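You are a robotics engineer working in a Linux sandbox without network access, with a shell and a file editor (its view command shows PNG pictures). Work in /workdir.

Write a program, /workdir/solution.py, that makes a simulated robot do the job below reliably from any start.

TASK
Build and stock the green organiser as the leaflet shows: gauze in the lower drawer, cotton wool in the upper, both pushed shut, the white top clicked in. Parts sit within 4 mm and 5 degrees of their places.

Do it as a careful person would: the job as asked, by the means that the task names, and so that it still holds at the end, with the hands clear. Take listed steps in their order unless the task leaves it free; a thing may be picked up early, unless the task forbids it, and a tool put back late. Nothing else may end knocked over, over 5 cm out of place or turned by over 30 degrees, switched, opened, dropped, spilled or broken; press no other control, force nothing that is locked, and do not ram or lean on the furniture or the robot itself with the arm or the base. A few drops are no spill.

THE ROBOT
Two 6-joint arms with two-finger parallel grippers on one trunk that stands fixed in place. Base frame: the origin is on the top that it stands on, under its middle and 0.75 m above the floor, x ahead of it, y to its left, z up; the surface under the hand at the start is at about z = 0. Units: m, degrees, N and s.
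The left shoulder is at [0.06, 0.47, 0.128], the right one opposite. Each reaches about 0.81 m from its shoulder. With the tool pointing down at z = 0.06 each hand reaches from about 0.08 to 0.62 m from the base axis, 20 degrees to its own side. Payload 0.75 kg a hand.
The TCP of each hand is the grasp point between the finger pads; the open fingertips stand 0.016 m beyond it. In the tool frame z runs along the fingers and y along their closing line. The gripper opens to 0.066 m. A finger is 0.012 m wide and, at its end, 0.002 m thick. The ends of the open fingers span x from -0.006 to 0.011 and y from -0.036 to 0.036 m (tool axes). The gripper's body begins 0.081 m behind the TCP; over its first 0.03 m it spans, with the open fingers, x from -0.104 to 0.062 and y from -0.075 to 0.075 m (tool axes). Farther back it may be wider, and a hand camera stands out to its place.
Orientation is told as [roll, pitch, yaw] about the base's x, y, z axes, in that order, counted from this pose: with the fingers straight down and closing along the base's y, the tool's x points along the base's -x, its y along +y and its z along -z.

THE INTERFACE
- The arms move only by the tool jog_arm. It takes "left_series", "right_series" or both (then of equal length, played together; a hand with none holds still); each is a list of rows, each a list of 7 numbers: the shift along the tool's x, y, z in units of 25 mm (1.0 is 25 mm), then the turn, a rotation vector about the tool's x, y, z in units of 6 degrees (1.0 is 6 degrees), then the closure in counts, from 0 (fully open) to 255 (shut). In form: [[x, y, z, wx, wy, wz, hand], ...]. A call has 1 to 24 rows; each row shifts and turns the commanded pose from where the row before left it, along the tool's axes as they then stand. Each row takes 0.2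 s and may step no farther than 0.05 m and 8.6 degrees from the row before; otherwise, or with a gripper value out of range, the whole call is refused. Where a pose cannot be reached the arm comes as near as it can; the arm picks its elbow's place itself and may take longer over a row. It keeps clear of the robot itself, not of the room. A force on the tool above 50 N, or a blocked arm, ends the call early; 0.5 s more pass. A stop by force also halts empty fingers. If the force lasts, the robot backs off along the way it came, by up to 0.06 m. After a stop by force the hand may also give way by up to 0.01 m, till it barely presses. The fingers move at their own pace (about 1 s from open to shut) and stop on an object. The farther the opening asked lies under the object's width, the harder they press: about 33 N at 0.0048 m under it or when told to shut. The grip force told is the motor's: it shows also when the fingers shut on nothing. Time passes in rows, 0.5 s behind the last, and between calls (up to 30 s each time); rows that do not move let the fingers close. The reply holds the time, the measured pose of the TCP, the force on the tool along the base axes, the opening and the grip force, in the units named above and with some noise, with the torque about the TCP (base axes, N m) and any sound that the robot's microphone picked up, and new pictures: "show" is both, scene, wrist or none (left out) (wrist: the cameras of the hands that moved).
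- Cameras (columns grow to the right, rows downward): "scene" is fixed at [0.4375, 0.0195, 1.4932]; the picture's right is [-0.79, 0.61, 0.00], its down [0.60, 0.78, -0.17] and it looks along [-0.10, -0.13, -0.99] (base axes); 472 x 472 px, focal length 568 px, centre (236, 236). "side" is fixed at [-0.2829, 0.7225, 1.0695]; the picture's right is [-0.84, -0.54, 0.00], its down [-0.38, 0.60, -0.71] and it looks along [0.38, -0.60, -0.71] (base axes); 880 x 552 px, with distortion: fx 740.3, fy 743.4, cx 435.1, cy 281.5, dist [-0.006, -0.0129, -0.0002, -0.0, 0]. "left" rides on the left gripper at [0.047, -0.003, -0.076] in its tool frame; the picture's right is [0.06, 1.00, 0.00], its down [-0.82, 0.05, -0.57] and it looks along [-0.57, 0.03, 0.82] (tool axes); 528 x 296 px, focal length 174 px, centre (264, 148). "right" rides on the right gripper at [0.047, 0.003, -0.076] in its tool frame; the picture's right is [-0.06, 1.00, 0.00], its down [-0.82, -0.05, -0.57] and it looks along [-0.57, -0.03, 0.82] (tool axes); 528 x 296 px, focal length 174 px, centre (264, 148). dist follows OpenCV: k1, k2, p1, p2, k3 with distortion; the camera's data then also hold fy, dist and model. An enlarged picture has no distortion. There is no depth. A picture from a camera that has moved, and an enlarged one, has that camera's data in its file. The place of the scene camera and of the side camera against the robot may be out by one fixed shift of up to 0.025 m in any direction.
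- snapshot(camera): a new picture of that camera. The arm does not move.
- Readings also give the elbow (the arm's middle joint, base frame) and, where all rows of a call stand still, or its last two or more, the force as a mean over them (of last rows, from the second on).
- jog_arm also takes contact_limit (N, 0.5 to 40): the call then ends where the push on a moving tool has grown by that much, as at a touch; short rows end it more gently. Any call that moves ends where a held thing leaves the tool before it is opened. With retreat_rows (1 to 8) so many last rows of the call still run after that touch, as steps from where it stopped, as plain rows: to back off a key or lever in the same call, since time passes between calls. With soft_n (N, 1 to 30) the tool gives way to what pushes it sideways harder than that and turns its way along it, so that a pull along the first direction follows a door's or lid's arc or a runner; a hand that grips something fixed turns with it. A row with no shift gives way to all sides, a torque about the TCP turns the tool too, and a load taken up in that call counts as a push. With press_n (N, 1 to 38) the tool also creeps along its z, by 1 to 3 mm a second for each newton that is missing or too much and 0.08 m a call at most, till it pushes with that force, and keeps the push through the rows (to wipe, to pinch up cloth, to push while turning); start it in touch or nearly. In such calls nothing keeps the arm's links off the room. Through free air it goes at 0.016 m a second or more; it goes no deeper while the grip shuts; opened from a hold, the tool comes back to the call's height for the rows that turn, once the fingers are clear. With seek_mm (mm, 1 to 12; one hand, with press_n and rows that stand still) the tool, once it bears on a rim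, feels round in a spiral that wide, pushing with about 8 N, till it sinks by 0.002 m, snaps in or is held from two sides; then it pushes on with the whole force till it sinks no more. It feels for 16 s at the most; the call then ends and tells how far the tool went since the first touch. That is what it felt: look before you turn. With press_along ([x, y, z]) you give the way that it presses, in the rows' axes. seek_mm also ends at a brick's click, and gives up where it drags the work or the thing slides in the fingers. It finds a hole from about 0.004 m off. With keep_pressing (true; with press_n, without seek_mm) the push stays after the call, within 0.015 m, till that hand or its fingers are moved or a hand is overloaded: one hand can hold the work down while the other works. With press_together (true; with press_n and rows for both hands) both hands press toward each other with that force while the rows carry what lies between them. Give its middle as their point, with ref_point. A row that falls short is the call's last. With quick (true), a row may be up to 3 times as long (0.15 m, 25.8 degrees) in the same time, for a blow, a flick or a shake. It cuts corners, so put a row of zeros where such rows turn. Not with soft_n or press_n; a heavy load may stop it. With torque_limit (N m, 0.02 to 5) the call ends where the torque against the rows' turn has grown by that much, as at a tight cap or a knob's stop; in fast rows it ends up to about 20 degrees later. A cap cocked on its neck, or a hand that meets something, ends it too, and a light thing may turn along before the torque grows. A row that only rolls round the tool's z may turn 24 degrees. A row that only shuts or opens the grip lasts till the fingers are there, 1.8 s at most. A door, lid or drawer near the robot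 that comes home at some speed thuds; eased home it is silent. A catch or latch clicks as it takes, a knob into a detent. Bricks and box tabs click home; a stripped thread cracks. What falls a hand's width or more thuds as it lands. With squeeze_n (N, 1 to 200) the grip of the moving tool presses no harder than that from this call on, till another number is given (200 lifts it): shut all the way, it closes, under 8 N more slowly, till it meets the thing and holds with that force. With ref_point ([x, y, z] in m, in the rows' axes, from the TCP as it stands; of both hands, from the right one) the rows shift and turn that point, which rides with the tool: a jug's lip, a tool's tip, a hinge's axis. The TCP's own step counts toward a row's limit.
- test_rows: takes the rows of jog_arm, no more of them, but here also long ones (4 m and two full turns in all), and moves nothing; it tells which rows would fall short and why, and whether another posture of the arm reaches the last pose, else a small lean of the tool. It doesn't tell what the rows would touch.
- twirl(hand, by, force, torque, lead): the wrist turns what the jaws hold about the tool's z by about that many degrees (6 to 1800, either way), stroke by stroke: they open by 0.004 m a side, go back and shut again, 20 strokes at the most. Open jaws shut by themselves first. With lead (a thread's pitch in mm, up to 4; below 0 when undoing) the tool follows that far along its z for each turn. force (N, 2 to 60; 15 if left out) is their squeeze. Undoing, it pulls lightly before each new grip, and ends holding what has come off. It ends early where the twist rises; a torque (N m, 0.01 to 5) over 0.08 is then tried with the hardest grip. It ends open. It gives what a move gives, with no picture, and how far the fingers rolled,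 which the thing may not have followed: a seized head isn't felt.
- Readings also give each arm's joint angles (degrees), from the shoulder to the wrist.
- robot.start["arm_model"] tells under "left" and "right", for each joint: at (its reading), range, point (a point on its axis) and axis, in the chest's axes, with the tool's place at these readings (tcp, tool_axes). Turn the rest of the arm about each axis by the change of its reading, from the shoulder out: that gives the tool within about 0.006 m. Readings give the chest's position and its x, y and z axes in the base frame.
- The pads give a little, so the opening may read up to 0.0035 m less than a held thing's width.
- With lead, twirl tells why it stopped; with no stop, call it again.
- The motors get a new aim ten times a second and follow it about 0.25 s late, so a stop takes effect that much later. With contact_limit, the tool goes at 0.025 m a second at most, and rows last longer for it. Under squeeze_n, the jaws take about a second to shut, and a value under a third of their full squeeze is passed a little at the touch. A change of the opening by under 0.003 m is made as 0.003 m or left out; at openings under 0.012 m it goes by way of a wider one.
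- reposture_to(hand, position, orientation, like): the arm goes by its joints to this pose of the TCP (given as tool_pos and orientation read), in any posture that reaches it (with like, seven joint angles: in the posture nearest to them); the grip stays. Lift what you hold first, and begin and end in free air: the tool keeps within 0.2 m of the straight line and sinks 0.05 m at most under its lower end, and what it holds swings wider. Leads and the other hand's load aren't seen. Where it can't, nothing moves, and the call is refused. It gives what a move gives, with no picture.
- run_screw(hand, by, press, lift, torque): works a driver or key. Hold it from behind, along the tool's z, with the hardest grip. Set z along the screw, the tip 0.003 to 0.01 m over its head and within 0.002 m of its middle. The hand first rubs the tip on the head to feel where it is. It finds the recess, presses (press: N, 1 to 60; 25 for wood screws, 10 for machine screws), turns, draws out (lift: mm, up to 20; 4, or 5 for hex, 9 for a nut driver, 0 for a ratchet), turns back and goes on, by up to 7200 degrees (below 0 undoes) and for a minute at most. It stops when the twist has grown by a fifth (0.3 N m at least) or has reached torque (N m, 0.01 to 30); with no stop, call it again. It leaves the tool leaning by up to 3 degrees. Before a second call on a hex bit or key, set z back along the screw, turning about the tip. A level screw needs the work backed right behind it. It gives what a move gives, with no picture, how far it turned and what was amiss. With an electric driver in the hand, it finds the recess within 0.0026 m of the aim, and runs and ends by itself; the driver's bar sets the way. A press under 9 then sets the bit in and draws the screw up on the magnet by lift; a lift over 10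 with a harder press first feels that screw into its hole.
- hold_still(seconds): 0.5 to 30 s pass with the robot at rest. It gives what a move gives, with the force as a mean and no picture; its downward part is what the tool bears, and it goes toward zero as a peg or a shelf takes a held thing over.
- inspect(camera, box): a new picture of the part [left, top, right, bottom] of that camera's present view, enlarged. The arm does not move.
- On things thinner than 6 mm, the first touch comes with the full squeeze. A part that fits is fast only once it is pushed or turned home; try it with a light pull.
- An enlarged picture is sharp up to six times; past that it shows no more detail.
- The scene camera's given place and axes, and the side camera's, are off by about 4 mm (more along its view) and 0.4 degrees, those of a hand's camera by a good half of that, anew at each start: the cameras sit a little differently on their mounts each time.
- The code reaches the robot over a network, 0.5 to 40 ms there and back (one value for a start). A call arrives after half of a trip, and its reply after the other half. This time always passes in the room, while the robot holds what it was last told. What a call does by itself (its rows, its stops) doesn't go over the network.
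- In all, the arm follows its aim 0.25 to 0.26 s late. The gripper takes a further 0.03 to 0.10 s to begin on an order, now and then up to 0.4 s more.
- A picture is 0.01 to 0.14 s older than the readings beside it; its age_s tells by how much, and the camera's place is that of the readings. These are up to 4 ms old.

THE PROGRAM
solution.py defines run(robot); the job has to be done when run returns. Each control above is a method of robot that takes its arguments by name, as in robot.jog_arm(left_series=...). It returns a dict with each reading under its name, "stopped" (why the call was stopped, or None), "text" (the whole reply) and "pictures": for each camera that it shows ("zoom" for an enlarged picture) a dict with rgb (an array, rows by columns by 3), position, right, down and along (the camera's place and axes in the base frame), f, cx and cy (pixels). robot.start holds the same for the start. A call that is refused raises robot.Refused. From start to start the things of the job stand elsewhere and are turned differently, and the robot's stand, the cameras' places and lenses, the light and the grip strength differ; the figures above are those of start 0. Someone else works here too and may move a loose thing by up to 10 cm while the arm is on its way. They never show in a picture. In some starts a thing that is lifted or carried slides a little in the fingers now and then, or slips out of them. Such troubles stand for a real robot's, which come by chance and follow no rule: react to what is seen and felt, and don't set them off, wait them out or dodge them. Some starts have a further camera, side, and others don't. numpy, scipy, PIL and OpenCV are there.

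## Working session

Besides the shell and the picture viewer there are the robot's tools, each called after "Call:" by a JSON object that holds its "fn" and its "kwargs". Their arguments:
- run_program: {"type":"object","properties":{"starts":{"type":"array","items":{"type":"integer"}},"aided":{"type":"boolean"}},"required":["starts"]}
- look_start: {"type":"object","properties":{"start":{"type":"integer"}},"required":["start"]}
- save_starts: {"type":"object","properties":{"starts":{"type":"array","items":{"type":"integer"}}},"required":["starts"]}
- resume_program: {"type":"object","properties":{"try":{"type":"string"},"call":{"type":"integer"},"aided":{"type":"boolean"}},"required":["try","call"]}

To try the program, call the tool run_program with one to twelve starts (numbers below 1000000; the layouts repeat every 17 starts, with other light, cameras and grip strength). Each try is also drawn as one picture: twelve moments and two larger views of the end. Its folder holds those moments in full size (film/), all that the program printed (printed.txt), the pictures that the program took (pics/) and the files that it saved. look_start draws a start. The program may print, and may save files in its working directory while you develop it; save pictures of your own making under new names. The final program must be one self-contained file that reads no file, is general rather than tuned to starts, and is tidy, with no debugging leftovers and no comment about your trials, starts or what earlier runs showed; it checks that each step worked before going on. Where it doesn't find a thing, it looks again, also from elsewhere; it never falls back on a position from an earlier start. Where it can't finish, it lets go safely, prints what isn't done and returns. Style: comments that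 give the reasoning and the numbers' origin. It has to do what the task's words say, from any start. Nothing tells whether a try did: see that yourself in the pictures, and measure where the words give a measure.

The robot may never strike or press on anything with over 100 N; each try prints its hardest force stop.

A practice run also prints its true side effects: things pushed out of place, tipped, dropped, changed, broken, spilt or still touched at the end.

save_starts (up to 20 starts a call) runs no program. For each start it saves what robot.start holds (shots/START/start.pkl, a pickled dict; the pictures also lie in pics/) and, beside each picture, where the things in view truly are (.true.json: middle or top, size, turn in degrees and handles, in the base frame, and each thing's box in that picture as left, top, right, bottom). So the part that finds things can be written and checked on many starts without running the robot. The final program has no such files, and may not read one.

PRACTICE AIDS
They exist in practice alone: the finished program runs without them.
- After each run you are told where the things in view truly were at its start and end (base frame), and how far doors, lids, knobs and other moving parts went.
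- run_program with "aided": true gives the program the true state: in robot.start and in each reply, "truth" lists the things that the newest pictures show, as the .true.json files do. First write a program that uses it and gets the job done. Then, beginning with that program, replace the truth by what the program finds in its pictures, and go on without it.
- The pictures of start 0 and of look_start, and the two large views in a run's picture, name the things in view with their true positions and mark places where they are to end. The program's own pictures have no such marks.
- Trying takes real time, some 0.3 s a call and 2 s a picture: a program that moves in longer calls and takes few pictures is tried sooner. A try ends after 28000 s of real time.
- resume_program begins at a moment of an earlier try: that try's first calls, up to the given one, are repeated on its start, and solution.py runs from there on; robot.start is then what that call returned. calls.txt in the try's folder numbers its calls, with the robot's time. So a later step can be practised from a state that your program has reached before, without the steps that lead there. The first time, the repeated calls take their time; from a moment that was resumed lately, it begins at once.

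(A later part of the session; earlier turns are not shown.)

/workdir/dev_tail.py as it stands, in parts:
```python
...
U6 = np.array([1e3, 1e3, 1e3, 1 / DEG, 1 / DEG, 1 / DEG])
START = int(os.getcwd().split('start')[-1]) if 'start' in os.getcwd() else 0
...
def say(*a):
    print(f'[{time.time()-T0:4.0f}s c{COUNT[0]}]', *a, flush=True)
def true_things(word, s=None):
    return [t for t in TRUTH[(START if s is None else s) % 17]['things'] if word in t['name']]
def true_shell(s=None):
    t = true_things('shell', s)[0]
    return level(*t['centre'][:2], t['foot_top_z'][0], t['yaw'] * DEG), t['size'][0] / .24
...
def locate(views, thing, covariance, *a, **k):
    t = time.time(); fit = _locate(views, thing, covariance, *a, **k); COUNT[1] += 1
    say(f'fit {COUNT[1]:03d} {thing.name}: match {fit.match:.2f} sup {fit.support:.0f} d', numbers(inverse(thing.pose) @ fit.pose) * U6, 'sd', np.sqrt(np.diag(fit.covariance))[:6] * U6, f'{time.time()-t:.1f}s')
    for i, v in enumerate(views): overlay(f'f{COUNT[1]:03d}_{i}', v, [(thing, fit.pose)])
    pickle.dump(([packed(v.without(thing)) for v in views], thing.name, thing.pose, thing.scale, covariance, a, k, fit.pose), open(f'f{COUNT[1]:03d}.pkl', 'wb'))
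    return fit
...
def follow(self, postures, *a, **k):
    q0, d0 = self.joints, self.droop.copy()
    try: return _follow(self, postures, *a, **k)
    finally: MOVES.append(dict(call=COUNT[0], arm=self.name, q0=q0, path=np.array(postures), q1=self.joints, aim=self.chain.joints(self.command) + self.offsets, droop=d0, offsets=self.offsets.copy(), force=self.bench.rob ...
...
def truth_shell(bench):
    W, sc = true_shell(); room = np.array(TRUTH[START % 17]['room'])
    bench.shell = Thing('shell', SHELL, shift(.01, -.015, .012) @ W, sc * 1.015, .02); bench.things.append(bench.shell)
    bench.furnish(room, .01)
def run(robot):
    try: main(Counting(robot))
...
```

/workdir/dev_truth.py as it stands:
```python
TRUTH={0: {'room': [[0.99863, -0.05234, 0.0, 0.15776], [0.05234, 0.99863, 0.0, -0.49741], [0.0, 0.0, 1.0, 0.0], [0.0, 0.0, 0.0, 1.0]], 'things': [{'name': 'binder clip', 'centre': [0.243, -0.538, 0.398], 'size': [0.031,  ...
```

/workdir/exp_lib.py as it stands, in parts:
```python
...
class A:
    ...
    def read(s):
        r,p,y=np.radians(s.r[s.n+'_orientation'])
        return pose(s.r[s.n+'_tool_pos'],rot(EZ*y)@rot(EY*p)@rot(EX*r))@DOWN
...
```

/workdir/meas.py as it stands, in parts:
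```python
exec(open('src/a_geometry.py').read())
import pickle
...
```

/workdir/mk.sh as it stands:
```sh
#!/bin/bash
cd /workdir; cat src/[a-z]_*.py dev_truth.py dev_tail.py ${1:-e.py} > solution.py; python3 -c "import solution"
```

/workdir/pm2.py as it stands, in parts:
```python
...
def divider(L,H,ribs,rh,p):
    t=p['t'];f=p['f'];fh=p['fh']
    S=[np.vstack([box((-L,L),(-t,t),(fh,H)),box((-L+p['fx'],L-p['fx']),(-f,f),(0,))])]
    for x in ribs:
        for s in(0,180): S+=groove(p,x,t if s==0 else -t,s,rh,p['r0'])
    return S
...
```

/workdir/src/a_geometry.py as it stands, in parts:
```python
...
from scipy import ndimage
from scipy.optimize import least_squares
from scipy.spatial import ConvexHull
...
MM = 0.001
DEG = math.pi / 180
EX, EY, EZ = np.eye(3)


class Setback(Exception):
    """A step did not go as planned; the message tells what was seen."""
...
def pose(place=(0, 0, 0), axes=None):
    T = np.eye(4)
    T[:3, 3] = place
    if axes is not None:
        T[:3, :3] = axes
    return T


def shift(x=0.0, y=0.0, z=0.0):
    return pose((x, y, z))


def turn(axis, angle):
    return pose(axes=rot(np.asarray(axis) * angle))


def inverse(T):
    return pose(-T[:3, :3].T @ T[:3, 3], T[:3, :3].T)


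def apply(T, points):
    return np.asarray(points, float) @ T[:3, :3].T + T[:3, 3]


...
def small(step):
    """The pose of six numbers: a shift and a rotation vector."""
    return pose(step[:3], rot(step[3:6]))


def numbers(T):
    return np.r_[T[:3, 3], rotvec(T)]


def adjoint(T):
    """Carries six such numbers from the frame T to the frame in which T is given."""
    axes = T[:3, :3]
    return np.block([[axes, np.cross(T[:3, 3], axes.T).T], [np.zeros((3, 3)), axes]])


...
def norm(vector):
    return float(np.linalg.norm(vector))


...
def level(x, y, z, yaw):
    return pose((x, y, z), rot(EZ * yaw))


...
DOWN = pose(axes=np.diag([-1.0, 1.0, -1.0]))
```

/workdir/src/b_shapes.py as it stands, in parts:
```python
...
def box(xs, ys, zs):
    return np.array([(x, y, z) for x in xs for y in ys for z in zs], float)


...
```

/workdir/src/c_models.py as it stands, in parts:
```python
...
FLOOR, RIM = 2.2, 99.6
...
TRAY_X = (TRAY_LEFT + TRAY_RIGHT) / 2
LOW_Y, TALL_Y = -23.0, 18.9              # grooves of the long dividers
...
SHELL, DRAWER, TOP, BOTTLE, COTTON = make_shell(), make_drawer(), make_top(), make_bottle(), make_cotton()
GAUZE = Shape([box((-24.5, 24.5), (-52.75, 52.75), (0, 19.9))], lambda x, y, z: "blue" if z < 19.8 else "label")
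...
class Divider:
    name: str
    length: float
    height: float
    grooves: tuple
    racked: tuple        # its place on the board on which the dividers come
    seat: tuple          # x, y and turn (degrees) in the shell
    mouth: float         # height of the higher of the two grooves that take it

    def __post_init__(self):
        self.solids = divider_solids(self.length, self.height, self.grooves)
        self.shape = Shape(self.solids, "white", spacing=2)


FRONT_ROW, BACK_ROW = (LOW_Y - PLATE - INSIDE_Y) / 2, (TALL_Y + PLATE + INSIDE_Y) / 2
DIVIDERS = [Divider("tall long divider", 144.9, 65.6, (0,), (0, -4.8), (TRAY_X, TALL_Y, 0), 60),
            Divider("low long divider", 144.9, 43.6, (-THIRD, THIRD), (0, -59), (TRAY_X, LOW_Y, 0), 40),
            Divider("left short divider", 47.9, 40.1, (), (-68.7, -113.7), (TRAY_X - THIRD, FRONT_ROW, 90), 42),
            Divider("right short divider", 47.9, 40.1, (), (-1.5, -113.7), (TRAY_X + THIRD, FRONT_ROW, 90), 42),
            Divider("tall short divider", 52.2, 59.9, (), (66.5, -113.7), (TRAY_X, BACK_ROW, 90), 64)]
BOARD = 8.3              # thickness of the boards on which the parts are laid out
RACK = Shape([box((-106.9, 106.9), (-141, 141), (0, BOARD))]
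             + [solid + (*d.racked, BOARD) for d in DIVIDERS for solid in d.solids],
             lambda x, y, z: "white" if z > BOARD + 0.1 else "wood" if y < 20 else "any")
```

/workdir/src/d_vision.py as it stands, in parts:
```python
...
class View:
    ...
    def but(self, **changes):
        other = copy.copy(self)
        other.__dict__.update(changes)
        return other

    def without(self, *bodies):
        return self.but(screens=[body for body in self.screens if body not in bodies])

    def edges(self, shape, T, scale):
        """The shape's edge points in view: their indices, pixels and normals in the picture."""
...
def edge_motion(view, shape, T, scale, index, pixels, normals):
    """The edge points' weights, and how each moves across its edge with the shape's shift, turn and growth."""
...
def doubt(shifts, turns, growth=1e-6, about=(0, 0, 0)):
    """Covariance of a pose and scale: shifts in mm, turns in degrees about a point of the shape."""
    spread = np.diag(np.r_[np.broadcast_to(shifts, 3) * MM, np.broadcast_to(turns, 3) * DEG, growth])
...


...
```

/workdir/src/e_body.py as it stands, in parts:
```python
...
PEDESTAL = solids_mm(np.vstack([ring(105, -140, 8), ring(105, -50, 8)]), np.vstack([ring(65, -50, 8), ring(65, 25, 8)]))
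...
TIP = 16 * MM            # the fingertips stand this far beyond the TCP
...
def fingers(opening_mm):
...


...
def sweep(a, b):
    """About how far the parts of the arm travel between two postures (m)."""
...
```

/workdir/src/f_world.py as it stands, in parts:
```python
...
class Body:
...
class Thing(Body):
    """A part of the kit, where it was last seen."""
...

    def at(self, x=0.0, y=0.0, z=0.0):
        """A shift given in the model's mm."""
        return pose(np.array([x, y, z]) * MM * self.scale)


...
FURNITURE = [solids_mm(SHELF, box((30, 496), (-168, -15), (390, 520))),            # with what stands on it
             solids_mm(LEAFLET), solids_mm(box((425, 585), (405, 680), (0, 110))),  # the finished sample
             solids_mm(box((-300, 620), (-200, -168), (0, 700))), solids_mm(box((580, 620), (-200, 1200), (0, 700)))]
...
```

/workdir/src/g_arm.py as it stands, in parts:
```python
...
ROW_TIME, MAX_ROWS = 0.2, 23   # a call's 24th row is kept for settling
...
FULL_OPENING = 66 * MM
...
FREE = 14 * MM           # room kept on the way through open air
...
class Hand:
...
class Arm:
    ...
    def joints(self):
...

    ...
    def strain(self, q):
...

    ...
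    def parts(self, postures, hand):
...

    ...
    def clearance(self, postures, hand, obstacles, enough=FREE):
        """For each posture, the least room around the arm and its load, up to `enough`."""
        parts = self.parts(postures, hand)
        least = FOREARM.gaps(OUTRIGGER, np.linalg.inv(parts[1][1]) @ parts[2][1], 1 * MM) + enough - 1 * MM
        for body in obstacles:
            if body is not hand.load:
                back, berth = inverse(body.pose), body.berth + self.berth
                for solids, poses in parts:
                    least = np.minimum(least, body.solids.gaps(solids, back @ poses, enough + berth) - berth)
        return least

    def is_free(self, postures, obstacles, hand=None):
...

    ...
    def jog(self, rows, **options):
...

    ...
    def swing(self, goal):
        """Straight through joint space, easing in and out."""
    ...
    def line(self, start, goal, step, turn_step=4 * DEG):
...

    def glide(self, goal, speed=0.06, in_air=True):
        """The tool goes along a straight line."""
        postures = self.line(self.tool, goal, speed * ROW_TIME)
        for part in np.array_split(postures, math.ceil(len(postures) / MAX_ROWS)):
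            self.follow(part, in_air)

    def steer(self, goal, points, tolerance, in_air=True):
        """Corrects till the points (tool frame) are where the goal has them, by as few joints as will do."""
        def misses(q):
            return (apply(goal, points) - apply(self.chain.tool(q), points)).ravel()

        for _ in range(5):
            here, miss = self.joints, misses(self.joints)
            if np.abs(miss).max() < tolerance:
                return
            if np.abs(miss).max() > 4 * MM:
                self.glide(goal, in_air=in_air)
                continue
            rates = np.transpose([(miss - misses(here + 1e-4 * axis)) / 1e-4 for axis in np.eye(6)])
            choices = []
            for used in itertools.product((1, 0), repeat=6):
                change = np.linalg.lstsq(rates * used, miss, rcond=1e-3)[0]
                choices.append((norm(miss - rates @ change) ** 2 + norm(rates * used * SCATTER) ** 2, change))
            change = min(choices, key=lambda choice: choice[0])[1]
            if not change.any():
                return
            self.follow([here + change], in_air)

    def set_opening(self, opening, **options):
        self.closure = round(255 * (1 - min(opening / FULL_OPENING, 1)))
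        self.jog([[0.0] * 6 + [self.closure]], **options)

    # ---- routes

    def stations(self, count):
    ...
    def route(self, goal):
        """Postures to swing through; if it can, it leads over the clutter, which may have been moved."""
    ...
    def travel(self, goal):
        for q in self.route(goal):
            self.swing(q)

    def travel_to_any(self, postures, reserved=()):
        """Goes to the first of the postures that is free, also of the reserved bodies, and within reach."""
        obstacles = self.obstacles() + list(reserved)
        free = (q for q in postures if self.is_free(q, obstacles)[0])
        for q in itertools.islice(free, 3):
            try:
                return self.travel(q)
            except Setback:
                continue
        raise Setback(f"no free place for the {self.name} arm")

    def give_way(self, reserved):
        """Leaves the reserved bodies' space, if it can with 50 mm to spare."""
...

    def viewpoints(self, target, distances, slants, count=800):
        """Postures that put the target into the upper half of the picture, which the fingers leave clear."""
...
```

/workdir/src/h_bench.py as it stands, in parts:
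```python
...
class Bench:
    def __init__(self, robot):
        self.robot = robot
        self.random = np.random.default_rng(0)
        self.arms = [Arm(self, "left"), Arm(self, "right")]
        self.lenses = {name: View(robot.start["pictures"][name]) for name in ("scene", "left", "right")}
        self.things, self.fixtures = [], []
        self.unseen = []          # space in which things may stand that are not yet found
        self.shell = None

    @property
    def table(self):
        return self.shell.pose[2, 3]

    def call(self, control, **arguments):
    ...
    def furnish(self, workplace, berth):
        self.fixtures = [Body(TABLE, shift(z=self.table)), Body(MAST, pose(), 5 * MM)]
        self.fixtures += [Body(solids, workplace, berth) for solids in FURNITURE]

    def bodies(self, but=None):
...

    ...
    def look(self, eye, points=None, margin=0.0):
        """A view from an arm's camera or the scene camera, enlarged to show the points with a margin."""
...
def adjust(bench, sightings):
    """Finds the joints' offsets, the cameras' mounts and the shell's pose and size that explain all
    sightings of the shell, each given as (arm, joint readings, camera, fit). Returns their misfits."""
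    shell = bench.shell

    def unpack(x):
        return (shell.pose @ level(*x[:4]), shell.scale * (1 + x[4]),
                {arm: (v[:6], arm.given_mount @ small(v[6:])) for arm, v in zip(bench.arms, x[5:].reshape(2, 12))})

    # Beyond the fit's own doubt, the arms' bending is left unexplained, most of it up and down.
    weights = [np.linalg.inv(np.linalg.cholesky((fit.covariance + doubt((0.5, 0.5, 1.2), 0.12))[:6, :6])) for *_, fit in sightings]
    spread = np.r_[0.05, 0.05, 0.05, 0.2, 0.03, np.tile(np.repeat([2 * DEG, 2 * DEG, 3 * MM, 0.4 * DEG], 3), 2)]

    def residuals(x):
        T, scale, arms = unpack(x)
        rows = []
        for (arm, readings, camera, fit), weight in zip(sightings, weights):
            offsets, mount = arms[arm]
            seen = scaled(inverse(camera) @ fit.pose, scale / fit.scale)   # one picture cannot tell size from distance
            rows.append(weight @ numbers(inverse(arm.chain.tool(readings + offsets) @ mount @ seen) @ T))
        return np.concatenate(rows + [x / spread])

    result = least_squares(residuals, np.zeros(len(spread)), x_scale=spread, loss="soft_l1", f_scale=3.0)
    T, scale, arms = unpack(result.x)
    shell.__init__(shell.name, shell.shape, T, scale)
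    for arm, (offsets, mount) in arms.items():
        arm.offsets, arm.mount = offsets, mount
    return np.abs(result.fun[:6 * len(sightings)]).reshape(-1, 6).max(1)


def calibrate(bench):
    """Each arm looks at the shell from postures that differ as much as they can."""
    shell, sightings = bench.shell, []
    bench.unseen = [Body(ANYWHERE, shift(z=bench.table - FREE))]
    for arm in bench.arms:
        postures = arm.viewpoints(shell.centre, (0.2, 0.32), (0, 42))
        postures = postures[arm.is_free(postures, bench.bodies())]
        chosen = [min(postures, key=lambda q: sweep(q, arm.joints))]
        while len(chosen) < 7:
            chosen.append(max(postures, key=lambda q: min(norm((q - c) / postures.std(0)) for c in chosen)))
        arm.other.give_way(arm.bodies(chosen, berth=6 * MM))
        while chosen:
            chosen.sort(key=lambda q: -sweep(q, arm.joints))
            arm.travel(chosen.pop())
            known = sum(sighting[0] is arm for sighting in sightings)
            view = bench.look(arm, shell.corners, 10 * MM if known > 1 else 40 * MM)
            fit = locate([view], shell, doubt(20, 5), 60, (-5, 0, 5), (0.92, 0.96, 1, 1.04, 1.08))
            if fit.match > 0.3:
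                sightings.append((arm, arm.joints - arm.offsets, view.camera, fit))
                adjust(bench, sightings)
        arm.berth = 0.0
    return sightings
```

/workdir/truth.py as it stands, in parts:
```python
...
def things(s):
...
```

View /workdir/v/a.png

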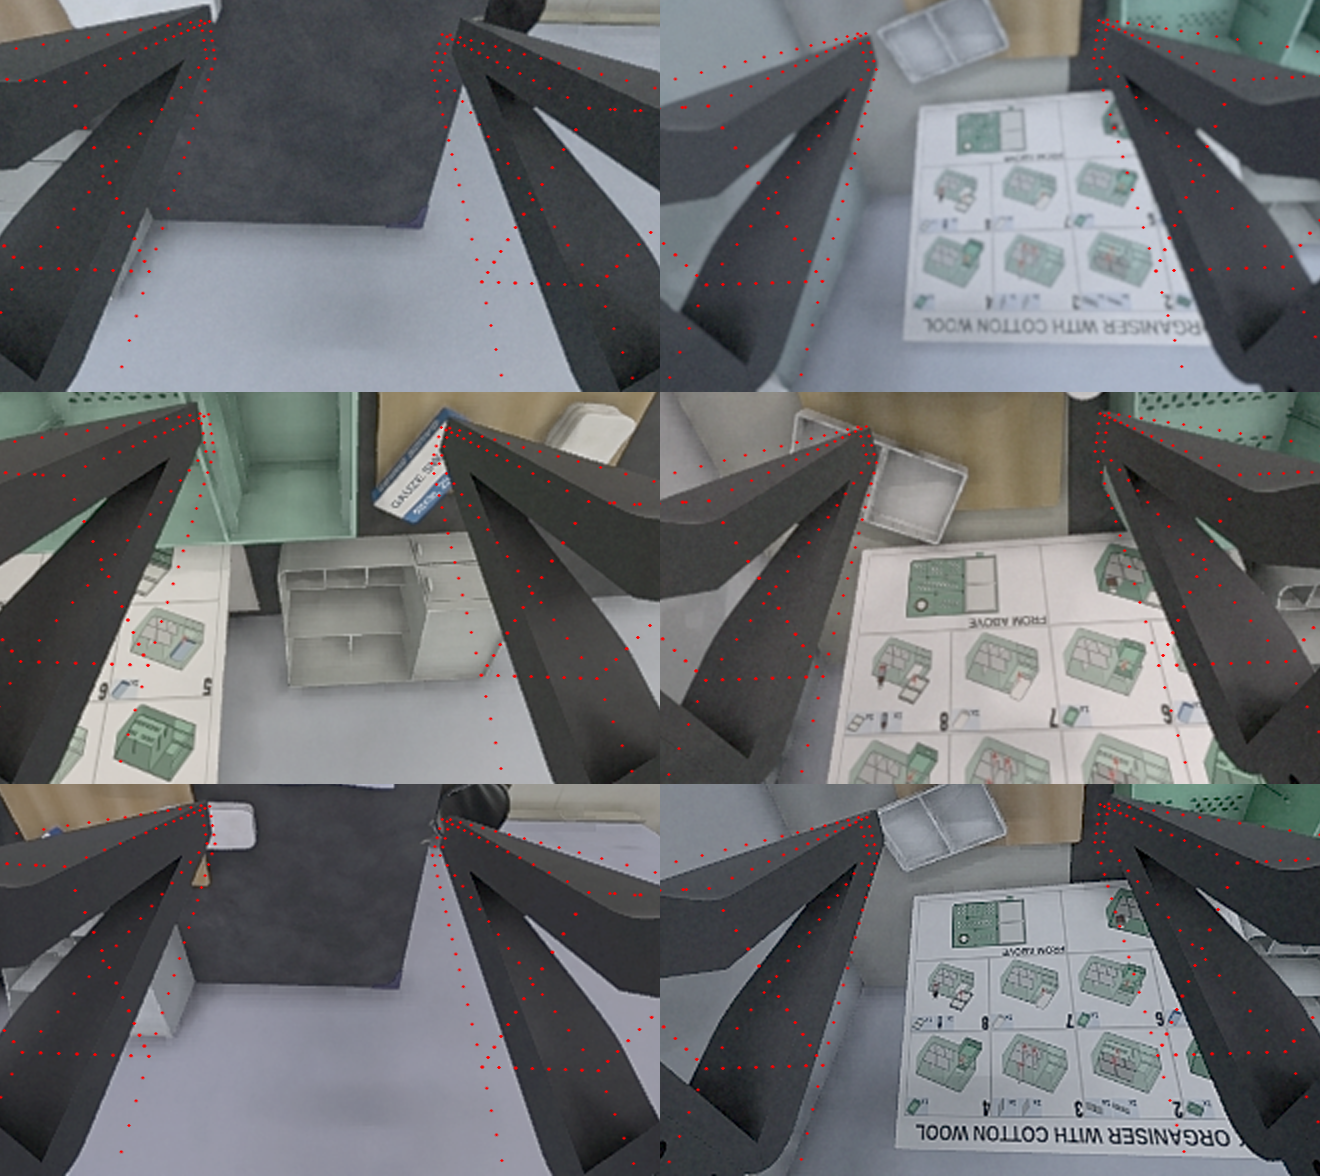

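```bash
cd /workdir && python3 - <<'EOF'
import re
def sub(f,a,b,n=1):
    s=open(f).read();assert a in s,(f,a);open(f,'w').write(s.replace(a,b,n))
sub('src/a_geometry.py','from scipy.optimize','from scipy.linalg import block_diag\nfrom scipy.optimize')
g='src/g_arm.py'
sub(g,'''                for solids, poses in parts:
                    least''','''                for solids, poses in parts[1:] if body.solids is PEDESTAL else parts:
                    least''')
sub(g,'''    def glide(self, goal, speed=0.06, in_air=True):
        """The tool goes along a straight line."""
        postures = self.line(self.tool, goal, speed * ROW_TIME)
''','''    def glide(self, *goals, speed=0.06, in_air=True):
        """The tool goes along straight lines."""
        postures = np.vstack([self.line(a, b, speed * ROW_TIME) for a, b in zip((self.tool, *goals), goals)])
''')
s=open(g).read();a=s.index('    def steer(');b=s.index('            rates = np.transpose')
s=s[:a]+'''    def steer(self, goal, points, gauge):
        """Corrects till the points (tool frame) are where the goal has them, by as few joints as will do.
        The gauge is a matrix that turns a miss into parts of what is allowed."""
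        def misses(q):
            return ((apply(goal, points) - apply(self.chain.tool(q), points)) @ gauge).ravel()

        for _ in range(5):
            here, miss = self.joints, misses(self.joints)
            if np.abs(miss).max() < 1:
                return
            if sweep(here, self.chain.joints(goal)) > 12 * MM:
                self.glide(goal)
                continue
'''+s[b:]
s=s.replace('self.follow([here + change], in_air)','self.follow([here + change])')
s=s.replace('''        self.closure = round(255 * (1 - min(opening / FULL_OPENING, 1)))
        self.jog([[0.0] * 6 + [self.closure]], **options)
''','''        closure = round(255 * (1 - min(opening / FULL_OPENING, 1)))
        if closure != self.closure:
            self.closure = closure
            self.jog([[0.0] * 6 + [closure]], **options)
''')
s=s.replace('''        free = (q for q in postures if self.is_free(q, obstacles)[0])''','''        free = (q for q in postures if self.strain(q) < np.inf and self.is_free(q, obstacles)[0])''')
open(g,'w').write(s)
h='src/h_bench.py'
sub(h,'''        self.shell = None

    @property
    def table(self):
        return self.shell.pose[2, 3]
''','''        self.fitted = []          # the things that sit in the shell
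        self.shell, self.table = None, 0.0

    def move_shell(self, T):
        motion = T @ inverse(self.shell.pose)
        for thing in (self.shell, *self.fitted):
            thing.pose = motion @ thing.pose
''')
sub(h,'''        self.fixtures += [Body(solids, workplace, berth) for solids in FURNITURE]
''','''        self.fixtures += [Body(PEDESTAL, pose(arm.chain.shoulder)) for arm in self.arms]
        self.fixtures += [Body(solids, workplace, berth) for solids in FURNITURE]
''')
sub(h,'''    shell.__init__(shell.name, shell.shape, T, scale)
''','''    shell.__init__(shell.name, shell.shape, T, scale)
    bench.table = T[2, 3]
''')
sub(h,'if fit.match > 0.3:','if fit.match > 0.45:')
sub('src/f_world.py','''    def at(self''','''    def placed(self, T):
        other = copy.copy(self)
        other.pose = T
        return other

    def at(self''')
EOF
cat > src/i_watch.py <<'EOF'


# --------------------------------------------------------------------------------------
# Looking closely
# --------------------------------------------------------------------------------------

def vantage(arm, things, points, gauge, slants, screens, reserved=()):
    """Brings an arm's camera to where the things' edges tell most about the places of the points."""
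    lens = arm.bench.lenses[arm.name]
    postures = np.vstack([arm.joints, arm.viewpoints(points.mean(0), (0.19, 0.3), slants, 1500)])[:200]
    postures = postures[arm.is_free(postures, arm.bench.bodies() + list(reserved), Hand())][:50]

    def cost(q):
        tool = arm.chain.tool(q)
        view = lens.but(camera=tool @ arm.mount, screens=[*screens, *things, Body(fingers(66), tool, 3 * MM)])
        variance = 0.0
        for thing in things:
            seen = view.without(thing).edges(thing.shape, thing.pose, thing.scale)
            weight, motion = edge_motion(view, thing.shape, thing.pose, thing.scale, *seen)
            covariance = np.linalg.inv((motion.T * weight) @ motion * 4 + np.linalg.inv(doubt(5, 3, 0.003)))[:6, :6]
            for point in points:
                rates = gauge.T @ adjoint(pose(-point) @ thing.pose)[:3]
                variance += np.trace(rates @ covariance @ rates.T)
        return math.log(variance) / 2 + 0.3 * arm.strain(q) + 0.5 * math.sqrt(sweep(q, arm.joints))

    postures = sorted(postures, key=cost)
    if postures and not reserved:
        arm.other.give_way(arm.bodies(postures[0], Hand(), 10 * MM))
    arm.travel_to_any(postures, reserved)
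    arm.set_opening(FULL_OPENING)


def examine(bench, thing):
    """Finds a thing's exact pose, tilt included, with the nearer hand's camera. Tells whether it is there."""
    arm = min(bench.arms, key=lambda arm: norm(arm.chain.shoulder - thing.centre))
    vantage(arm, [thing], thing.corners, np.eye(3), (15, 45), bench.bodies(but=thing))
    view = bench.look(arm, thing.corners, 25 * MM)
    fit = locate([view], thing, doubt((10, 10, 6), (5, 5, 6), about=thing.solids.middle), 50, (-6, 0, 6), (0.96, 1, 1.04))
    if fit.match > 0.4:
        thing.pose, thing.berth = fit.pose, 0.0
    return fit.match > 0.4


class Watch:
    """Measures a thing against the shell while an arm puts it in. The other arm's camera sees both from
    the side. Poses are kept as the working arm has them; what the two arms differ by is found as well."""

    def __init__(self, arm, thing, way, points, gauge, slants):
        self.bench, self.arm, self.thing = arm.bench, arm, thing
        postures = arm.chain.joints(np.array(way) @ inverse(arm.hand.grip))
        hovering = thing.placed(way[1])
        self.site, self.error = pose(apply(way[1], points).mean(0)), np.eye(4)
        vantage(arm.other, [hovering, self.bench.shell], apply(way[1], points), gauge, slants,
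                self.bench.bodies(but=thing) + arm.bodies(postures[1]), arm.bodies(postures, arm.hand, 15 * MM))

    def measure(self, reach=0):
        """Returns the thing's pose in the shell."""
        bench, arm, thing, shell = self.bench, self.arm, self.thing, self.bench.shell
        scope = np.vstack([thing.corners, shell.centre])
        side, own = bench.look(arm.other, scope, 30 * MM), bench.look(arm, scope, 30 * MM)
        camera = side.camera
        if arm.hand.load:   # between the pads it can slide and swivel, but hardly anything else
            carry = adjoint(inverse(arm.hand.grip))
            loose = carry @ doubt((4, 1, 4), (2, 5, 1.5))[:6, :6] @ carry.T
        else:
            loose = doubt(4, 3, about=thing.solids.middle)[:6, :6]
        spread = block_diag(doubt((3, 3, 2), (0.4, 0.4, 1.2))[:6, :6], loose, doubt(3, 0.8)[:6, :6])

        for view, body in ((side, shell), (own, shell), (side, thing), (own, thing)):
            rates = np.hstack([np.eye(6) * (body is shell), np.eye(6) * (body is thing),
                               -adjoint(inverse(body.pose) @ self.site) * (view is side)])
            expected = rates @ spread @ rates.T
            growth = 0.2 * MM / norm(body.solids.high - body.solids.low)   # the model's sizes are that good
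            fit = locate([view], body, block_diag(expected, growth ** 2), reach if view is side else 0)
            if fit.match < 0.4 or fit.support < 10:
                if view is side:
                    raise Setback(f"the {body.name} is not where it should be")
                continue
            gain = spread @ rates.T @ np.linalg.inv(expected)
            steps = (gain @ numbers(inverse(body.pose) @ fit.pose)).reshape(3, 6)
            spread = spread - gain @ (expected - fit.covariance[:6, :6]) @ gain.T
            bench.move_shell(shell.pose @ small(steps[0]))
            thing.pose = thing.pose @ small(steps[1])
            self.error = self.site @ small(steps[2]) @ inverse(self.site) @ self.error
            side.camera = self.error @ camera
        if arm.hand.load:
            arm.hand.grip = inverse(arm.tool) @ thing.pose
        return inverse(shell.pose) @ thing.pose
EOF
python3 - <<'EOF'
f='/workdir/src/i_watch.py';s=open(f).read()
s=s.replace("        camera = side.camera\n","        camera, side.camera = side.camera, self.error @ side.camera\n");open(f,'w').write(s)
f='/workdir/src/g_arm.py';s=open(f).read()
s=s.replace('''        for q in self.route(goal):
            self.swing(q)
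''','''        if sweep(goal, self.joints) > 2 * MM:
            for q in self.route(goal):
                self.swing(q)
''');open(f,'w').write(s)
EOF
cat > src/m_jobs.py <<'EOF'


# --------------------------------------------------------------------------------------
# Taking a thing and putting it in its place
# --------------------------------------------------------------------------------------

HALF_TURNS = (np.eye(4), turn(EZ, math.pi))
LIFT = shift(z=35 * MM)          # clears the boards and the rack's pegs
BACK = shift(z=-35 * MM)         # along the tool: takes the fingertips off what they held
FINGER_POINTS = box((-0.02, 0.02), (-0.02, 0.02), (0,))


def choose(arms, costs, tools, stages):
    """The best arm and the index of its best option. Each option is a cost and a row of tool poses;
    each stage is a slice of such a row, with the hand and the obstacles that it has to clear."""
    best = (np.inf, None, None)
    for arm in arms:
        q = arm.chain.joints(np.array(tools))
        total = costs + arm.strain(q).max(1)
        for part, _, _ in stages:
            total[np.abs(np.diff(q[:, part], axis=1)).max((1, 2)) > 60 * DEG] = np.inf
        order = np.argsort(total)[:np.isfinite(total).sum()]
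        for first in range(0, len(order), 20):
            batch = order[first:first + 20]
            if total[batch[0]] > best[0] or np.isfinite(total[order[:first]]).sum() > 40:
                break
            for part, hand, obstacles in stages:
                room = arm.clearance(q[batch, part].reshape(-1, 6), hand, obstacles).reshape(len(batch), -1).min(1)
                total[batch] += np.where(room < 0.8 * MM, np.inf, 2 * (1 - room / FREE) ** 2)
            if total[batch].min() < best[0]:
                best = (total[batch].min(), arm, batch[total[batch].argmin()])
    if best[1] is None:
        raise Setback("neither arm can get there")
    return best[1:]


class Job:
    """Subclasses give the grasps and the way: the thing's poses in the shell, from free air to where it is let go."""

    opening, release = 28 * MM, 16 * MM   # of the fingers, to take the thing and to let it go
    squeeze = 200                         # N; 200 is no limit
    turns = HALF_TURNS                    # that leave the thing as it is
    slants = (30, 58)                     # of the watching camera, in degrees from straight down
    allowed = (0.6, 0.6, 1.5)             # mm along the shell's axes by which the thing may miss before it enters

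    def __init__(self, bench, thing):
        self.bench, self.shell, self.thing = bench, bench.shell, thing
        self.arm = self.watch = None

    def pinches(self, edge, depth, yaw=0, cost=0.0, tilts=range(-60, 61, 10)):
        """Costs and tool poses (thing's frame) with the fingertips `depth` beyond a point of its upper edge."""
        return [(cost + (tilt / 50) ** 2, self.thing.at(*edge) @ turn(EZ, yaw * DEG) @ turn(EY, tilt * DEG)
                 @ DOWN @ flip @ shift(z=depth - TIP)) for tilt in tilts for flip in HALF_TURNS]

    def leading_points(self):
        """The corners of what enters first (thing's frame)."""
        low, high = self.thing.solids.low, self.thing.solids.high
        return box((low[0], high[0]), (low[1], high[1]), (0, min(high[2], 25 * MM)))

    def plan(self):
        bench, thing = self.bench, self.thing
        options = [(cost + more, grasp, [T @ symmetry for T in way])
                   for cost, grasp in self.grasps() for more, way in self.ways() for symmetry in self.turns]
        tools = []
        for _, grasp, way in options:
            taking, putting = thing.pose @ grasp, self.shell.pose @ np.array(way) @ grasp
            tools.append([taking @ BACK @ BACK, taking, LIFT @ taking, *putting, putting[-1] @ BACK])
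        ground, others = [bench.fixtures[0], thing], bench.bodies(but=thing)[1:]
        stages = [(slice(0, 3), Hand(self.opening), others), (slice(0, 2), Hand(self.opening), ground),
                  (slice(3, None), Hand(self.release), bench.bodies(but=thing))]
        self.arm, index = choose(bench.arms, [option[0] for option in options], tools, stages)
        _, self.grasp, self.way = options[index]

    def sight(self, reach):
        """Looks at the thing from the working hand; returns how far it is from where it was believed to be."""
        thing = self.thing
        view = self.bench.look(self.arm, thing.corners, 15 * MM)
        fit = locate([view], thing, doubt((4, 4, 2.5), (1, 1, 2), about=thing.solids.middle), reach)
        if fit.match < 0.35:
            raise Setback(f"the {thing.name} is not where it was")
        before, thing.pose = thing.corners, fit.pose
        return np.abs(thing.corners - before).max()

    def take(self):
        arm, thing = self.arm, self.thing
        above = arm.chain.joints(np.array([thing.pose @ self.grasp @ shift(z=-back) for back in (0.11, 0.09, 0.07, 0)]))
        arm.other.give_way(arm.bodies(above, Hand(), 25 * MM))
        free = arm.is_free(above, arm.obstacles(), Hand()) & (arm.strain(above) < np.inf)
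        if free[:3].any():
            arm.travel(above[free.argmax()])
            arm.set_opening(FULL_OPENING)
        else:
            arm.set_opening(self.opening)
            arm.travel(above[2])
        self.sight(30)
        arm.set_opening(self.opening)
        arm.glide(thing.pose @ self.grasp @ BACK, speed=0.1)
        self.sight(0)
        goal = thing.pose @ self.grasp
        arm.steer(goal @ BACK, FINGER_POINTS, goal[:3, :3] / (3 * MM, 1.5 * MM, 5 * MM))
        arm.glide(goal)
        arm.steer(goal, FINGER_POINTS, goal[:3, :3] / (2 * MM, 1 * MM, 1.5 * MM))
        arm.set_opening(0, squeeze_n=self.squeeze)
        # The pads centre and square the thing; what the hand missed by in their plane stays.
        miss = numbers(inverse(goal) @ arm.tool) * (1, 0, 1, 0, 1, 0)
        arm.hand.load, arm.hand.grip = thing, inverse(self.grasp @ small(miss))
        arm.glide(LIFT @ arm.tool, speed=0.04)

    def tool_for(self, place):
        return self.shell.pose @ place @ inverse(self.arm.hand.grip)

    def misses(self, place):
        """By how much the leading points miss a place, along the shell's axes."""
        points = self.leading_points()
        return apply(inverse(self.shell.pose) @ self.thing.pose, points) - apply(place, points)

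    @property
    def gauge(self):
        return self.shell.pose[:3, :3] / self.allowed / MM

    def carry(self):
        arm = self.arm
        postures = arm.chain.joints(np.array([self.tool_for(place) for place in self.way]))
        arm.other.give_way(arm.bodies(postures, arm.hand, 15 * MM))
        arm.travel(postures[0])
        self.watch = Watch(arm, self.thing, self.shell.pose @ self.way, self.leading_points(), self.gauge, self.slants)
        self.watch.measure(reach=40)

    def hover(self):
        """Brings the thing to the second pose of its way, as the cameras see it."""
        arm, place = self.arm, self.way[1]
        for _ in range(4):
            far = np.abs(self.misses(place)).max() > 3 * MM
            arm.steer(self.tool_for(place), apply(arm.hand.grip, self.leading_points()), self.gauge / (3 if far else 1))
            if not far:
                return
            self.watch.measure()

    def enter(self, *steps):
        """Goes through each step's poses and sees whether the thing has followed; if not, starts again."""
        for _ in range(6):
            self.hover()
            before = self.arm.tool
            for places in steps:
                self.arm.glide(*map(self.tool_for, places), speed=0.02, in_air=False)
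                self.watch.measure()
                if np.abs(self.misses(places[-1])).max() > 3.5 * MM:
                    break
            else:
                return
            self.arm.glide(before, speed=0.03, in_air=False)
            self.watch.measure()
        raise Setback(f"the {self.thing.name} does not go in")

    def let_go(self):
        arm = self.arm
        arm.hand.load = None
        arm.set_opening(self.release)
        arm.glide(arm.tool @ BACK, in_air=False)

    def do(self):
        self.plan()
        self.take()
        self.carry()
        self.put()
        self.bench.fitted.append(self.thing)


class DividerJob(Job):
    def __init__(self, bench, thing, divider):
        super().__init__(bench, thing)
        self.divider = divider
        self.allowed = (0.6, 1.2, 1.2) if divider.grooves else (1.2, 0.5, 1.2)

    def grasps(self):
        # The fingers are some 22 mm wide where they cross the edge, and must keep off the grooves.
        spots = {0: (-8, 0, 8), 1: (-34, -22, 22, 34), 2: (-46, 0, 46)}[len(self.divider.grooves)]
        return [grasp for x in spots for depth, cost in ((20 * MM, 0), (14 * MM, 0.4))
                for grasp in self.pinches((x, 0, self.divider.height), depth, cost=cost + abs(x) / 80)]

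    def ways(self):
        x, y, yaw = self.divider.seat
        mouth, wall = self.divider.mouth, np.array(self.divider.wall)

        def place(z, aside=0.0):
            return self.shell.at(*((x, y) + wall * aside), z) @ turn(EZ, yaw * DEG)

        top = self.divider.edge
        return [(0, [place(RIM + 14 if wall.any() else top + 30, -8), place(top + 4, -2.5), place(top + 2.5, 1),
                     place(top - 7, 0.8), place(mouth - 10), place(FLOOR)])]

    def put(self):
        way = self.way
        self.enter(*([way[2:4], way[4:5]] if self.divider.grooves else [way[2:5]]))
        self.arm.glide(self.tool_for(way[5]), speed=0.04, in_air=False)
        self.let_go()
        self.watch.measure()
EOF
python3 - <<'EOF'
f='/workdir/src/c_models.py';s=open(f).read()
s=s.replace('''    mouth: float         # height of the higher of the two grooves that take it
''','''    mouth: float         # height of the lower of the two grooves that take it
    edge: float          # height of the highest edge on which its foot could land
    wall: tuple          # direction of a wall that is higher still and can guide it
''')
s=s.replace("(TRAY_X, TALL_Y, 0), 60)","(TRAY_X, TALL_Y, 0), 60, 70, (-1, 0))").replace("(TRAY_X, LOW_Y, 0), 40)","(TRAY_X, LOW_Y, 0), 40, 55, (-1, 0))")
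s=s.replace("FRONT_ROW, 90), 42)","FRONT_ROW, 90), 40, 46, (0, 0))").replace("BACK_ROW, 90), 64)","BACK_ROW, 90), 60, 68, (0, 1))")
open(f,'w').write(s)
f='/workdir/dev_tail.py';s=open(f).read()
s=s.replace('''    bench.furnish(room, .01)
''','''    bench.table = bench.shell.pose[2, 3]; bench.furnish(room, .01)
def true_pose(t, shape, sc):
    T = level(*t['centre'], t['yaw'] * DEG)
    if t['tilt'] > 60: T = T @ turn(EY, math.pi / 2)
    return T @ pose(-shape.middle * sc)
def truth_things(bench, look=True):
    W, _ = true_shell(); sc = bench.shell.scale; M = bench.shell.pose @ inverse(W); M = pose(bench.shell.pose[:3, 3] - W[:3, 3])
    if globals().get('FAKE'):
        W, sc = true_shell(); bench.shell.__init__('shell', SHELL, W, sc); M = np.eye(4); bench.table = W[2, 3]
        for a in bench.arms: a.berth = 0.
    bench.furnish(M @ np.array(TRUTH[START % 17]['room']), .006)
    out = {}
    for name, word, k, shape in (('drawer', 'green drawer', 0, DRAWER), ('drawer2', 'green drawer', 1, DRAWER), ('gauze', 'gauze', 0, GAUZE), ('cotton', 'folded', 0, COTTON), ('bottle', 'spirit', 0, BOTTLE), ('top', 'organiser top', 0, TOP)):
        out[name] = Thing(name, shape, M @ true_pose(true_things(word)[k], shape, sc), sc, .006 * look)
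    t = true_things('low long')[0]
    rack = Thing('rack', RACK, M @ level(*t['centre'][:2], W[2, 3], t['yaw'] * DEG) @ shift(y=59 * MM * sc), sc, .006 * look)
    bench.things += [rack, *out.values()]; bench.unseen = []
    if look:
        for th in bench.things[1:]:
            if look is True or th.name in look: say('examine', th.name, examine(bench, th))
    bench.things.remove(rack)
    for d in DIVIDERS:
        out[d.name] = Thing(d.name, d.shape, rack.pose @ rack.at(*d.racked, BOARD), sc); bench.things.append(out[d.name])
    return out
def _wrap(cls, name, show):
    f = getattr(cls, name)
    def g(self, *a, **k):
        t = time.time(); r = f(self, *a, **k); say(name, show(self, r), f'{time.time()-t:.1f}s'); return r
    setattr(cls, name, g)
_wrap(Job, 'plan', lambda s, r: (s.thing.name, s.arm.name, 'at', s.grasp[:3, 3] * 1e3, 'z', s.grasp[:3, 2], 'x', s.grasp[:3, 0]))
_wrap(Job, 'take', lambda s, r: ('width', s.bench.robot.last[s.arm.name + '_gripper_width'], s.bench.robot.last[s.arm.name + '_grip_force']))
_wrap(Job, 'hover', lambda s, r: (s.misses(s.way[1]).min(0) * 1e3, s.misses(s.way[1]).max(0) * 1e3))
_wrap(Watch, 'measure', lambda s, r: (numbers(r) * U6 / np.repeat([s.thing.scale, 1], 3), 'cam', numbers(inverse(s.site) @ s.error @ s.site) * U6))
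_wrap(Watch, '__init__', lambda s, r: apply(inverse(s.bench.shell.pose), (s.arm.other.tool @ s.arm.other.mount)[:3, 3]) * 1e3)
''').replace(".006 * look",".006 * bool(look)")
open(f,'w').write(s)
EOF
cat > e.py <<'EOF'
def main(robot):
    bench=Bench(robot);truth_shell(bench)
    S=calibrate(bench);say('misfits',adjust(bench,S))
    W,sc=true_shell();say('shell err',numbers(inverse(W)@bench.shell.pose)*U6,bench.shell.scale,sc)
    for a in bench.arms: say(a.name,a.offsets/DEG,numbers(inverse(a.given_mount)@a.mount)*U6)
    T=truth_things(bench,['rack'])
    for d in DIVIDERS: DividerJob(bench,T[d.name],d).do()
EOF
./mk.sh && python3 fake.py 0 | grep -v ' fit '
```

```text
Still running in the background as job /tmp/bash_jobs.1000/9c115d08a56f (pid 3283).
```

```bash
cd /workdir && kill -- -$(cat /tmp/bash_jobs.1000/9c115d08a56f/pid); timeout -s INT 40 python3 fake.py 0 2>&1 | tail -30
```

```text
    ~~~~~~~~~~^^
  File "/workdir/solution.py", line 1505, in g
    t = time.time(); r = f(self, *a, **k); say(name, show(self, r), f'{time.time()-t:.1f}s'); return r
                         ~^^^^^^^^^^^^^^^
  File "/workdir/solution.py", line 1362, in hover
    arm.steer(self.tool_for(place), apply(arm.hand.grip, self.leading_points()), self.gauge / (3 if far else 1))
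    ~~~~~~~~~^^^^^^^^^^^^^^^^^^^^^^^^^^^^^^^^^^^^^^^^^^^^^^^^^^^^^^^^^^^^^^^^^^^^^^^^^^^^^^^^^^^^^^^^^^^^^^^^^^^
  File "/workdir/solution.py", line 922, in steer
    self.glide(goal)
    ~~~~~~~~~~^^^^^^
  File "/workdir/solution.py", line 907, in glide
    postures = np.vstack([self.line(a, b, speed * ROW_TIME) for a, b in zip((self.tool, *goals), goals)])
                          ~~~~~~~~~^^^^^^^^^^^^^^^^^^^^^^^^
  File "/workdir/solution.py", line 903, in line
    return self.chain.joints(np.array([between(start, goal, (k + 1) / count) for k in range(count)]))
                                       ~~~~~~~^^^^^^^^^^^^^^^^^^^^^^^^^^^^^^
  File "/workdir/solution.py", line 90, in between
    return A @ small(numbers(inverse(A) @ B) * part)
                     ~~~~~~~^^^^^^^^^^^^^^^^
  File "/workdir/solution.py", line 74, in numbers
    return np.r_[T[:3, 3], rotvec(T)]
                           ~~~~~~^^^
  File "/workdir/solution.py", line 33, in rotvec
    return Rotation.from_matrix(matrix[..., :3, :3]).as_rotvec()
           ~~~~~~~~~~~~~~~~~~~~^^^^^^^^^^^^^^^^^^^^^
  File "scipy/spatial/transform/_rotation.pyx", line 1159, in scipy.spatial.transform._rotation.Rotation.from_matrix
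    u, s, vh = gufunc(a, signature=signature)
               ~~~~~~^^^^^^^^^^^^^^^^^^^^^^^^
KeyboardInterrupt
```

```bash
cd /workdir && python3 - <<'EOF'
f='src/a_geometry.py';s=open(f).read()
s=s.replace('''def inverse(T):
    return pose(-T[:3, :3].T @ T[:3, 3], T[:3, :3].T)


''','').replace("EX, EY, EZ = np.eye(3)\n","EX, EY, EZ = np.eye(3)\ninverse = np.linalg.inv\n");open(f,'w').write(s)
EOF
sed -i 's/np\.linalg\.inv(/inverse(/g' src/*.py; ./mk.sh && timeout -s INT 100 python3 fake.py 0 2>&1| grep -v ' fit '
```

```text
=== layout 0
[   5s c52] misfits [0. 0. 0. 0. 0. 0. 0. 0. 0. 0. 0. 0. 0. 0.]
[   5s c52] shell err [16.25  7.82 12.    0.    0.    0.  ] 1.036145833333333 1.0208333333333333
[   5s c52] left [0. 0. 0. 0. 0. 0.] [-0.  0. -0.  0. -0. -0.]
[   5s c52] right [0. 0. 0. 0. 0. 0.] [ 0.  0.  0.  0. -0. -0.]
[   5s c55] examine rack True
[   5s c55] plan ('tall long divider', 'right', 'at', array([22.46,  0.  , 62.97]), 'z', array([ 0.,  0., -1.]), 'x', array([1., 0., 0.])) 0.3s
[   6s c65] take ('width', 0, 0.1) 0.4s
[   8s c70] __init__ [  -8.94 -148.71  240.79] 1.2s
[   8s c72] measure (array([ 52.22,  18.84, 113.61,  -0.01,   0.02,  -0.  ]), 'cam', array([ 0., -0.,  0.,  0.,  0.,  0.])) 0.0s
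[   8s c75] measure (array([46.72, 18.84, 74.01, -0.01,  0.02, -0.  ]), 'cam', array([0., 0., 0., 0., 0., 0.])) 0.0s
[   8s c75] hover (array([-0.09, -0.06, -0.02]), array([-0.08, -0.05,  0.03])) 0.0s
[   8s c78] measure (array([43.28, 18.75, 63.01, -0.01,  0.02, -0.  ]), 'cam', array([0., 0., 0., 0., 0., 0.])) 0.0s
[   8s c81] measure (array([44.22, 18.84, 50.01, -0.01,  0.02, -0.01]), 'cam', array([0., 0., 0., 0., 0., 0.])) 0.0s
[   8s c86] measure (array([44.22, 18.85,  2.21, -0.01,  0.02, -0.01]), 'cam', array([0., 0., 0., 0., 0., 0.])) 0.0s
[   8s c86] plan ('low long divider', 'right', 'at', array([ 0.  ,  0.  , 46.51]), 'z', array([ 0.,  0., -1.]), 'x', array([-1.,  0.,  0.])) 0.5s
[   9s c98] take ('width', 0, 0.1) 0.4s
[  10s c106] __init__ [  -8.36 -253.62  242.58] 0.7s
[  10s c108] measure (array([ 52.3, -23. , 113.6,  -0. ,  -0. , 180. ]), 'cam', array([0., 0., 0., 0., 0., 0.])) 0.0s
[  10s c111] measure (array([  46.8,  -23. ,   59. ,    0. ,    0. , -180. ]), 'cam', array([0., 0., 0., 0., 0., 0.])) 0.0s
[  10s c111] hover (array([-0., -0., -0.]), array([0., 0., 0.])) 0.0s
[  10s c114] measure (array([  43.39,  -23.1 ,   48.  ,    0.  ,    0.  , -180.  ]), 'cam', array([0., 0., 0., 0., 0., 0.])) 0.0s
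[  10s c117] measure (array([  44.19,  -23.1 ,   30.  ,    0.  ,    0.  , -180.  ]), 'cam', array([0., 0., 0., 0., 0., 0.])) 0.0s
[  10s c122] measure (array([  44.19,  -23.1 ,    2.2 ,    0.  ,    0.  , -180.  ]), 'cam', array([0., 0., 0., 0., 0., 0.])) 0.0s
[  10s c122] plan ('left short divider', 'right', 'at', array([ 0.  ,  0.  , 36.94]), 'z', array([ 0.,  0., -1.]), 'x', array([1., 0., 0.])) 0.4s
[  10s c133] take ('width', 0, 0.1) 0.1s
[  12s c139] __init__ [-163.93   -0.69  246.92] 1.3s
[  12s c141] measure (array([ 19.95, -48.91,  76.  ,   0.  ,   0.  , -90.  ]), 'cam', array([-0., -0.,  0.,  0.,  0.,  0.])) 0.0s
[  12s c144] measure (array([ 19.95, -48.91,  50.  ,   0.  ,   0.  , -90.  ]), 'cam', array([ 0., -0.,  0.,  0.,  0.,  0.])) 0.0s
[  12s c144] hover (array([0., 0., 0.]), array([0., 0., 0.])) 0.0s
[  12s c147] measure (array([ 19.95, -48.91,  30.  ,   0.  ,  -0.  , -90.  ]), 'cam', array([ 0., -0.,  0.,  0.,  0.,  0.])) 0.0s
[  12s c152] measure (array([ 19.95, -48.91,   2.2 ,   0.  ,  -0.  , -90.  ]), 'cam', array([ 0., -0.,  0.,  0.,  0.,  0.])) 0.0s
[  12s c152] plan ('right short divider', 'right', 'at', array([ 0.  ,  0.  , 36.94]), 'z', array([ 0.,  0., -1.]), 'x', array([1., 0., 0.])) 0.5s
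[  12s c162] take ('width', 0, 0.1) 0.1s
[  13s c165] __init__ [-163.93   -0.69  246.92] 0.9s
[  13s c167] measure (array([ 68.65, -48.91,  76.  ,   0.  ,  -0.  ,  90.  ]), 'cam', array([0., 0., 0., 0., 0., 0.])) 0.0s
[  13s c170] measure (array([ 68.65, -48.91,  50.  ,   0.  ,  -0.  ,  90.  ]), 'cam', array([ 0., -0.,  0.,  0.,  0.,  0.])) 0.0s
[  13s c170] hover (array([ 0.,  0., -0.]), array([ 0.,  0., -0.])) 0.0s
[  13s c173] measure (array([ 68.65, -48.91,  30.  ,   0.  ,  -0.  ,  90.  ]), 'cam', array([0., 0., 0., 0., 0., 0.])) 0.0s
[  13s c178] measure (array([ 68.65, -48.91,   2.2 ,   0.  ,  -0.  ,  90.  ]), 'cam', array([0., 0., 0., 0., 0., 0.])) 0.0s
[  14s c178] plan ('tall short divider', 'right', 'at', array([ 1.37,  0.  , 57.39]), 'z', array([ 0.34,  0.  , -0.94]), 'x', array([0.94, 0.  , 0.34])) 0.8s
[  14s c188] take ('width', 0, 0.1) 0.1s
[  15s c194] __init__ [-158.59   79.16  216.54] 1.0s
[  15s c196] measure (array([ 44.3 ,  38.86, 113.6 ,   0.  ,   0.  ,  90.  ]), 'cam', array([ 0.,  0., -0.,  0.,  0.,  0.])) 0.0s
[  15s c199] measure (array([44.3 , 44.36, 72.  ,  0.  , -0.  , 90.  ]), 'cam', array([ 0.,  0., -0.,  0.,  0.,  0.])) 0.0s
[  15s c199] hover (array([ 0.,  0., -0.]), array([ 0.,  0., -0.])) 0.0s
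[  15s c202] measure (array([44.46, 46.97, 50.  ,  0.  ,  0.  , 89.98]), 'cam', array([ 0.,  0., -0.,  0.,  0.,  0.])) 0.0s
[  15s c207] measure (array([44.46, 46.97,  2.2 ,  0.  ,  0.  , 89.98]), 'cam', array([ 0.,  0., -0.,  0.,  0.,  0.])) 0.0s
robot time 312 cpu 15
```

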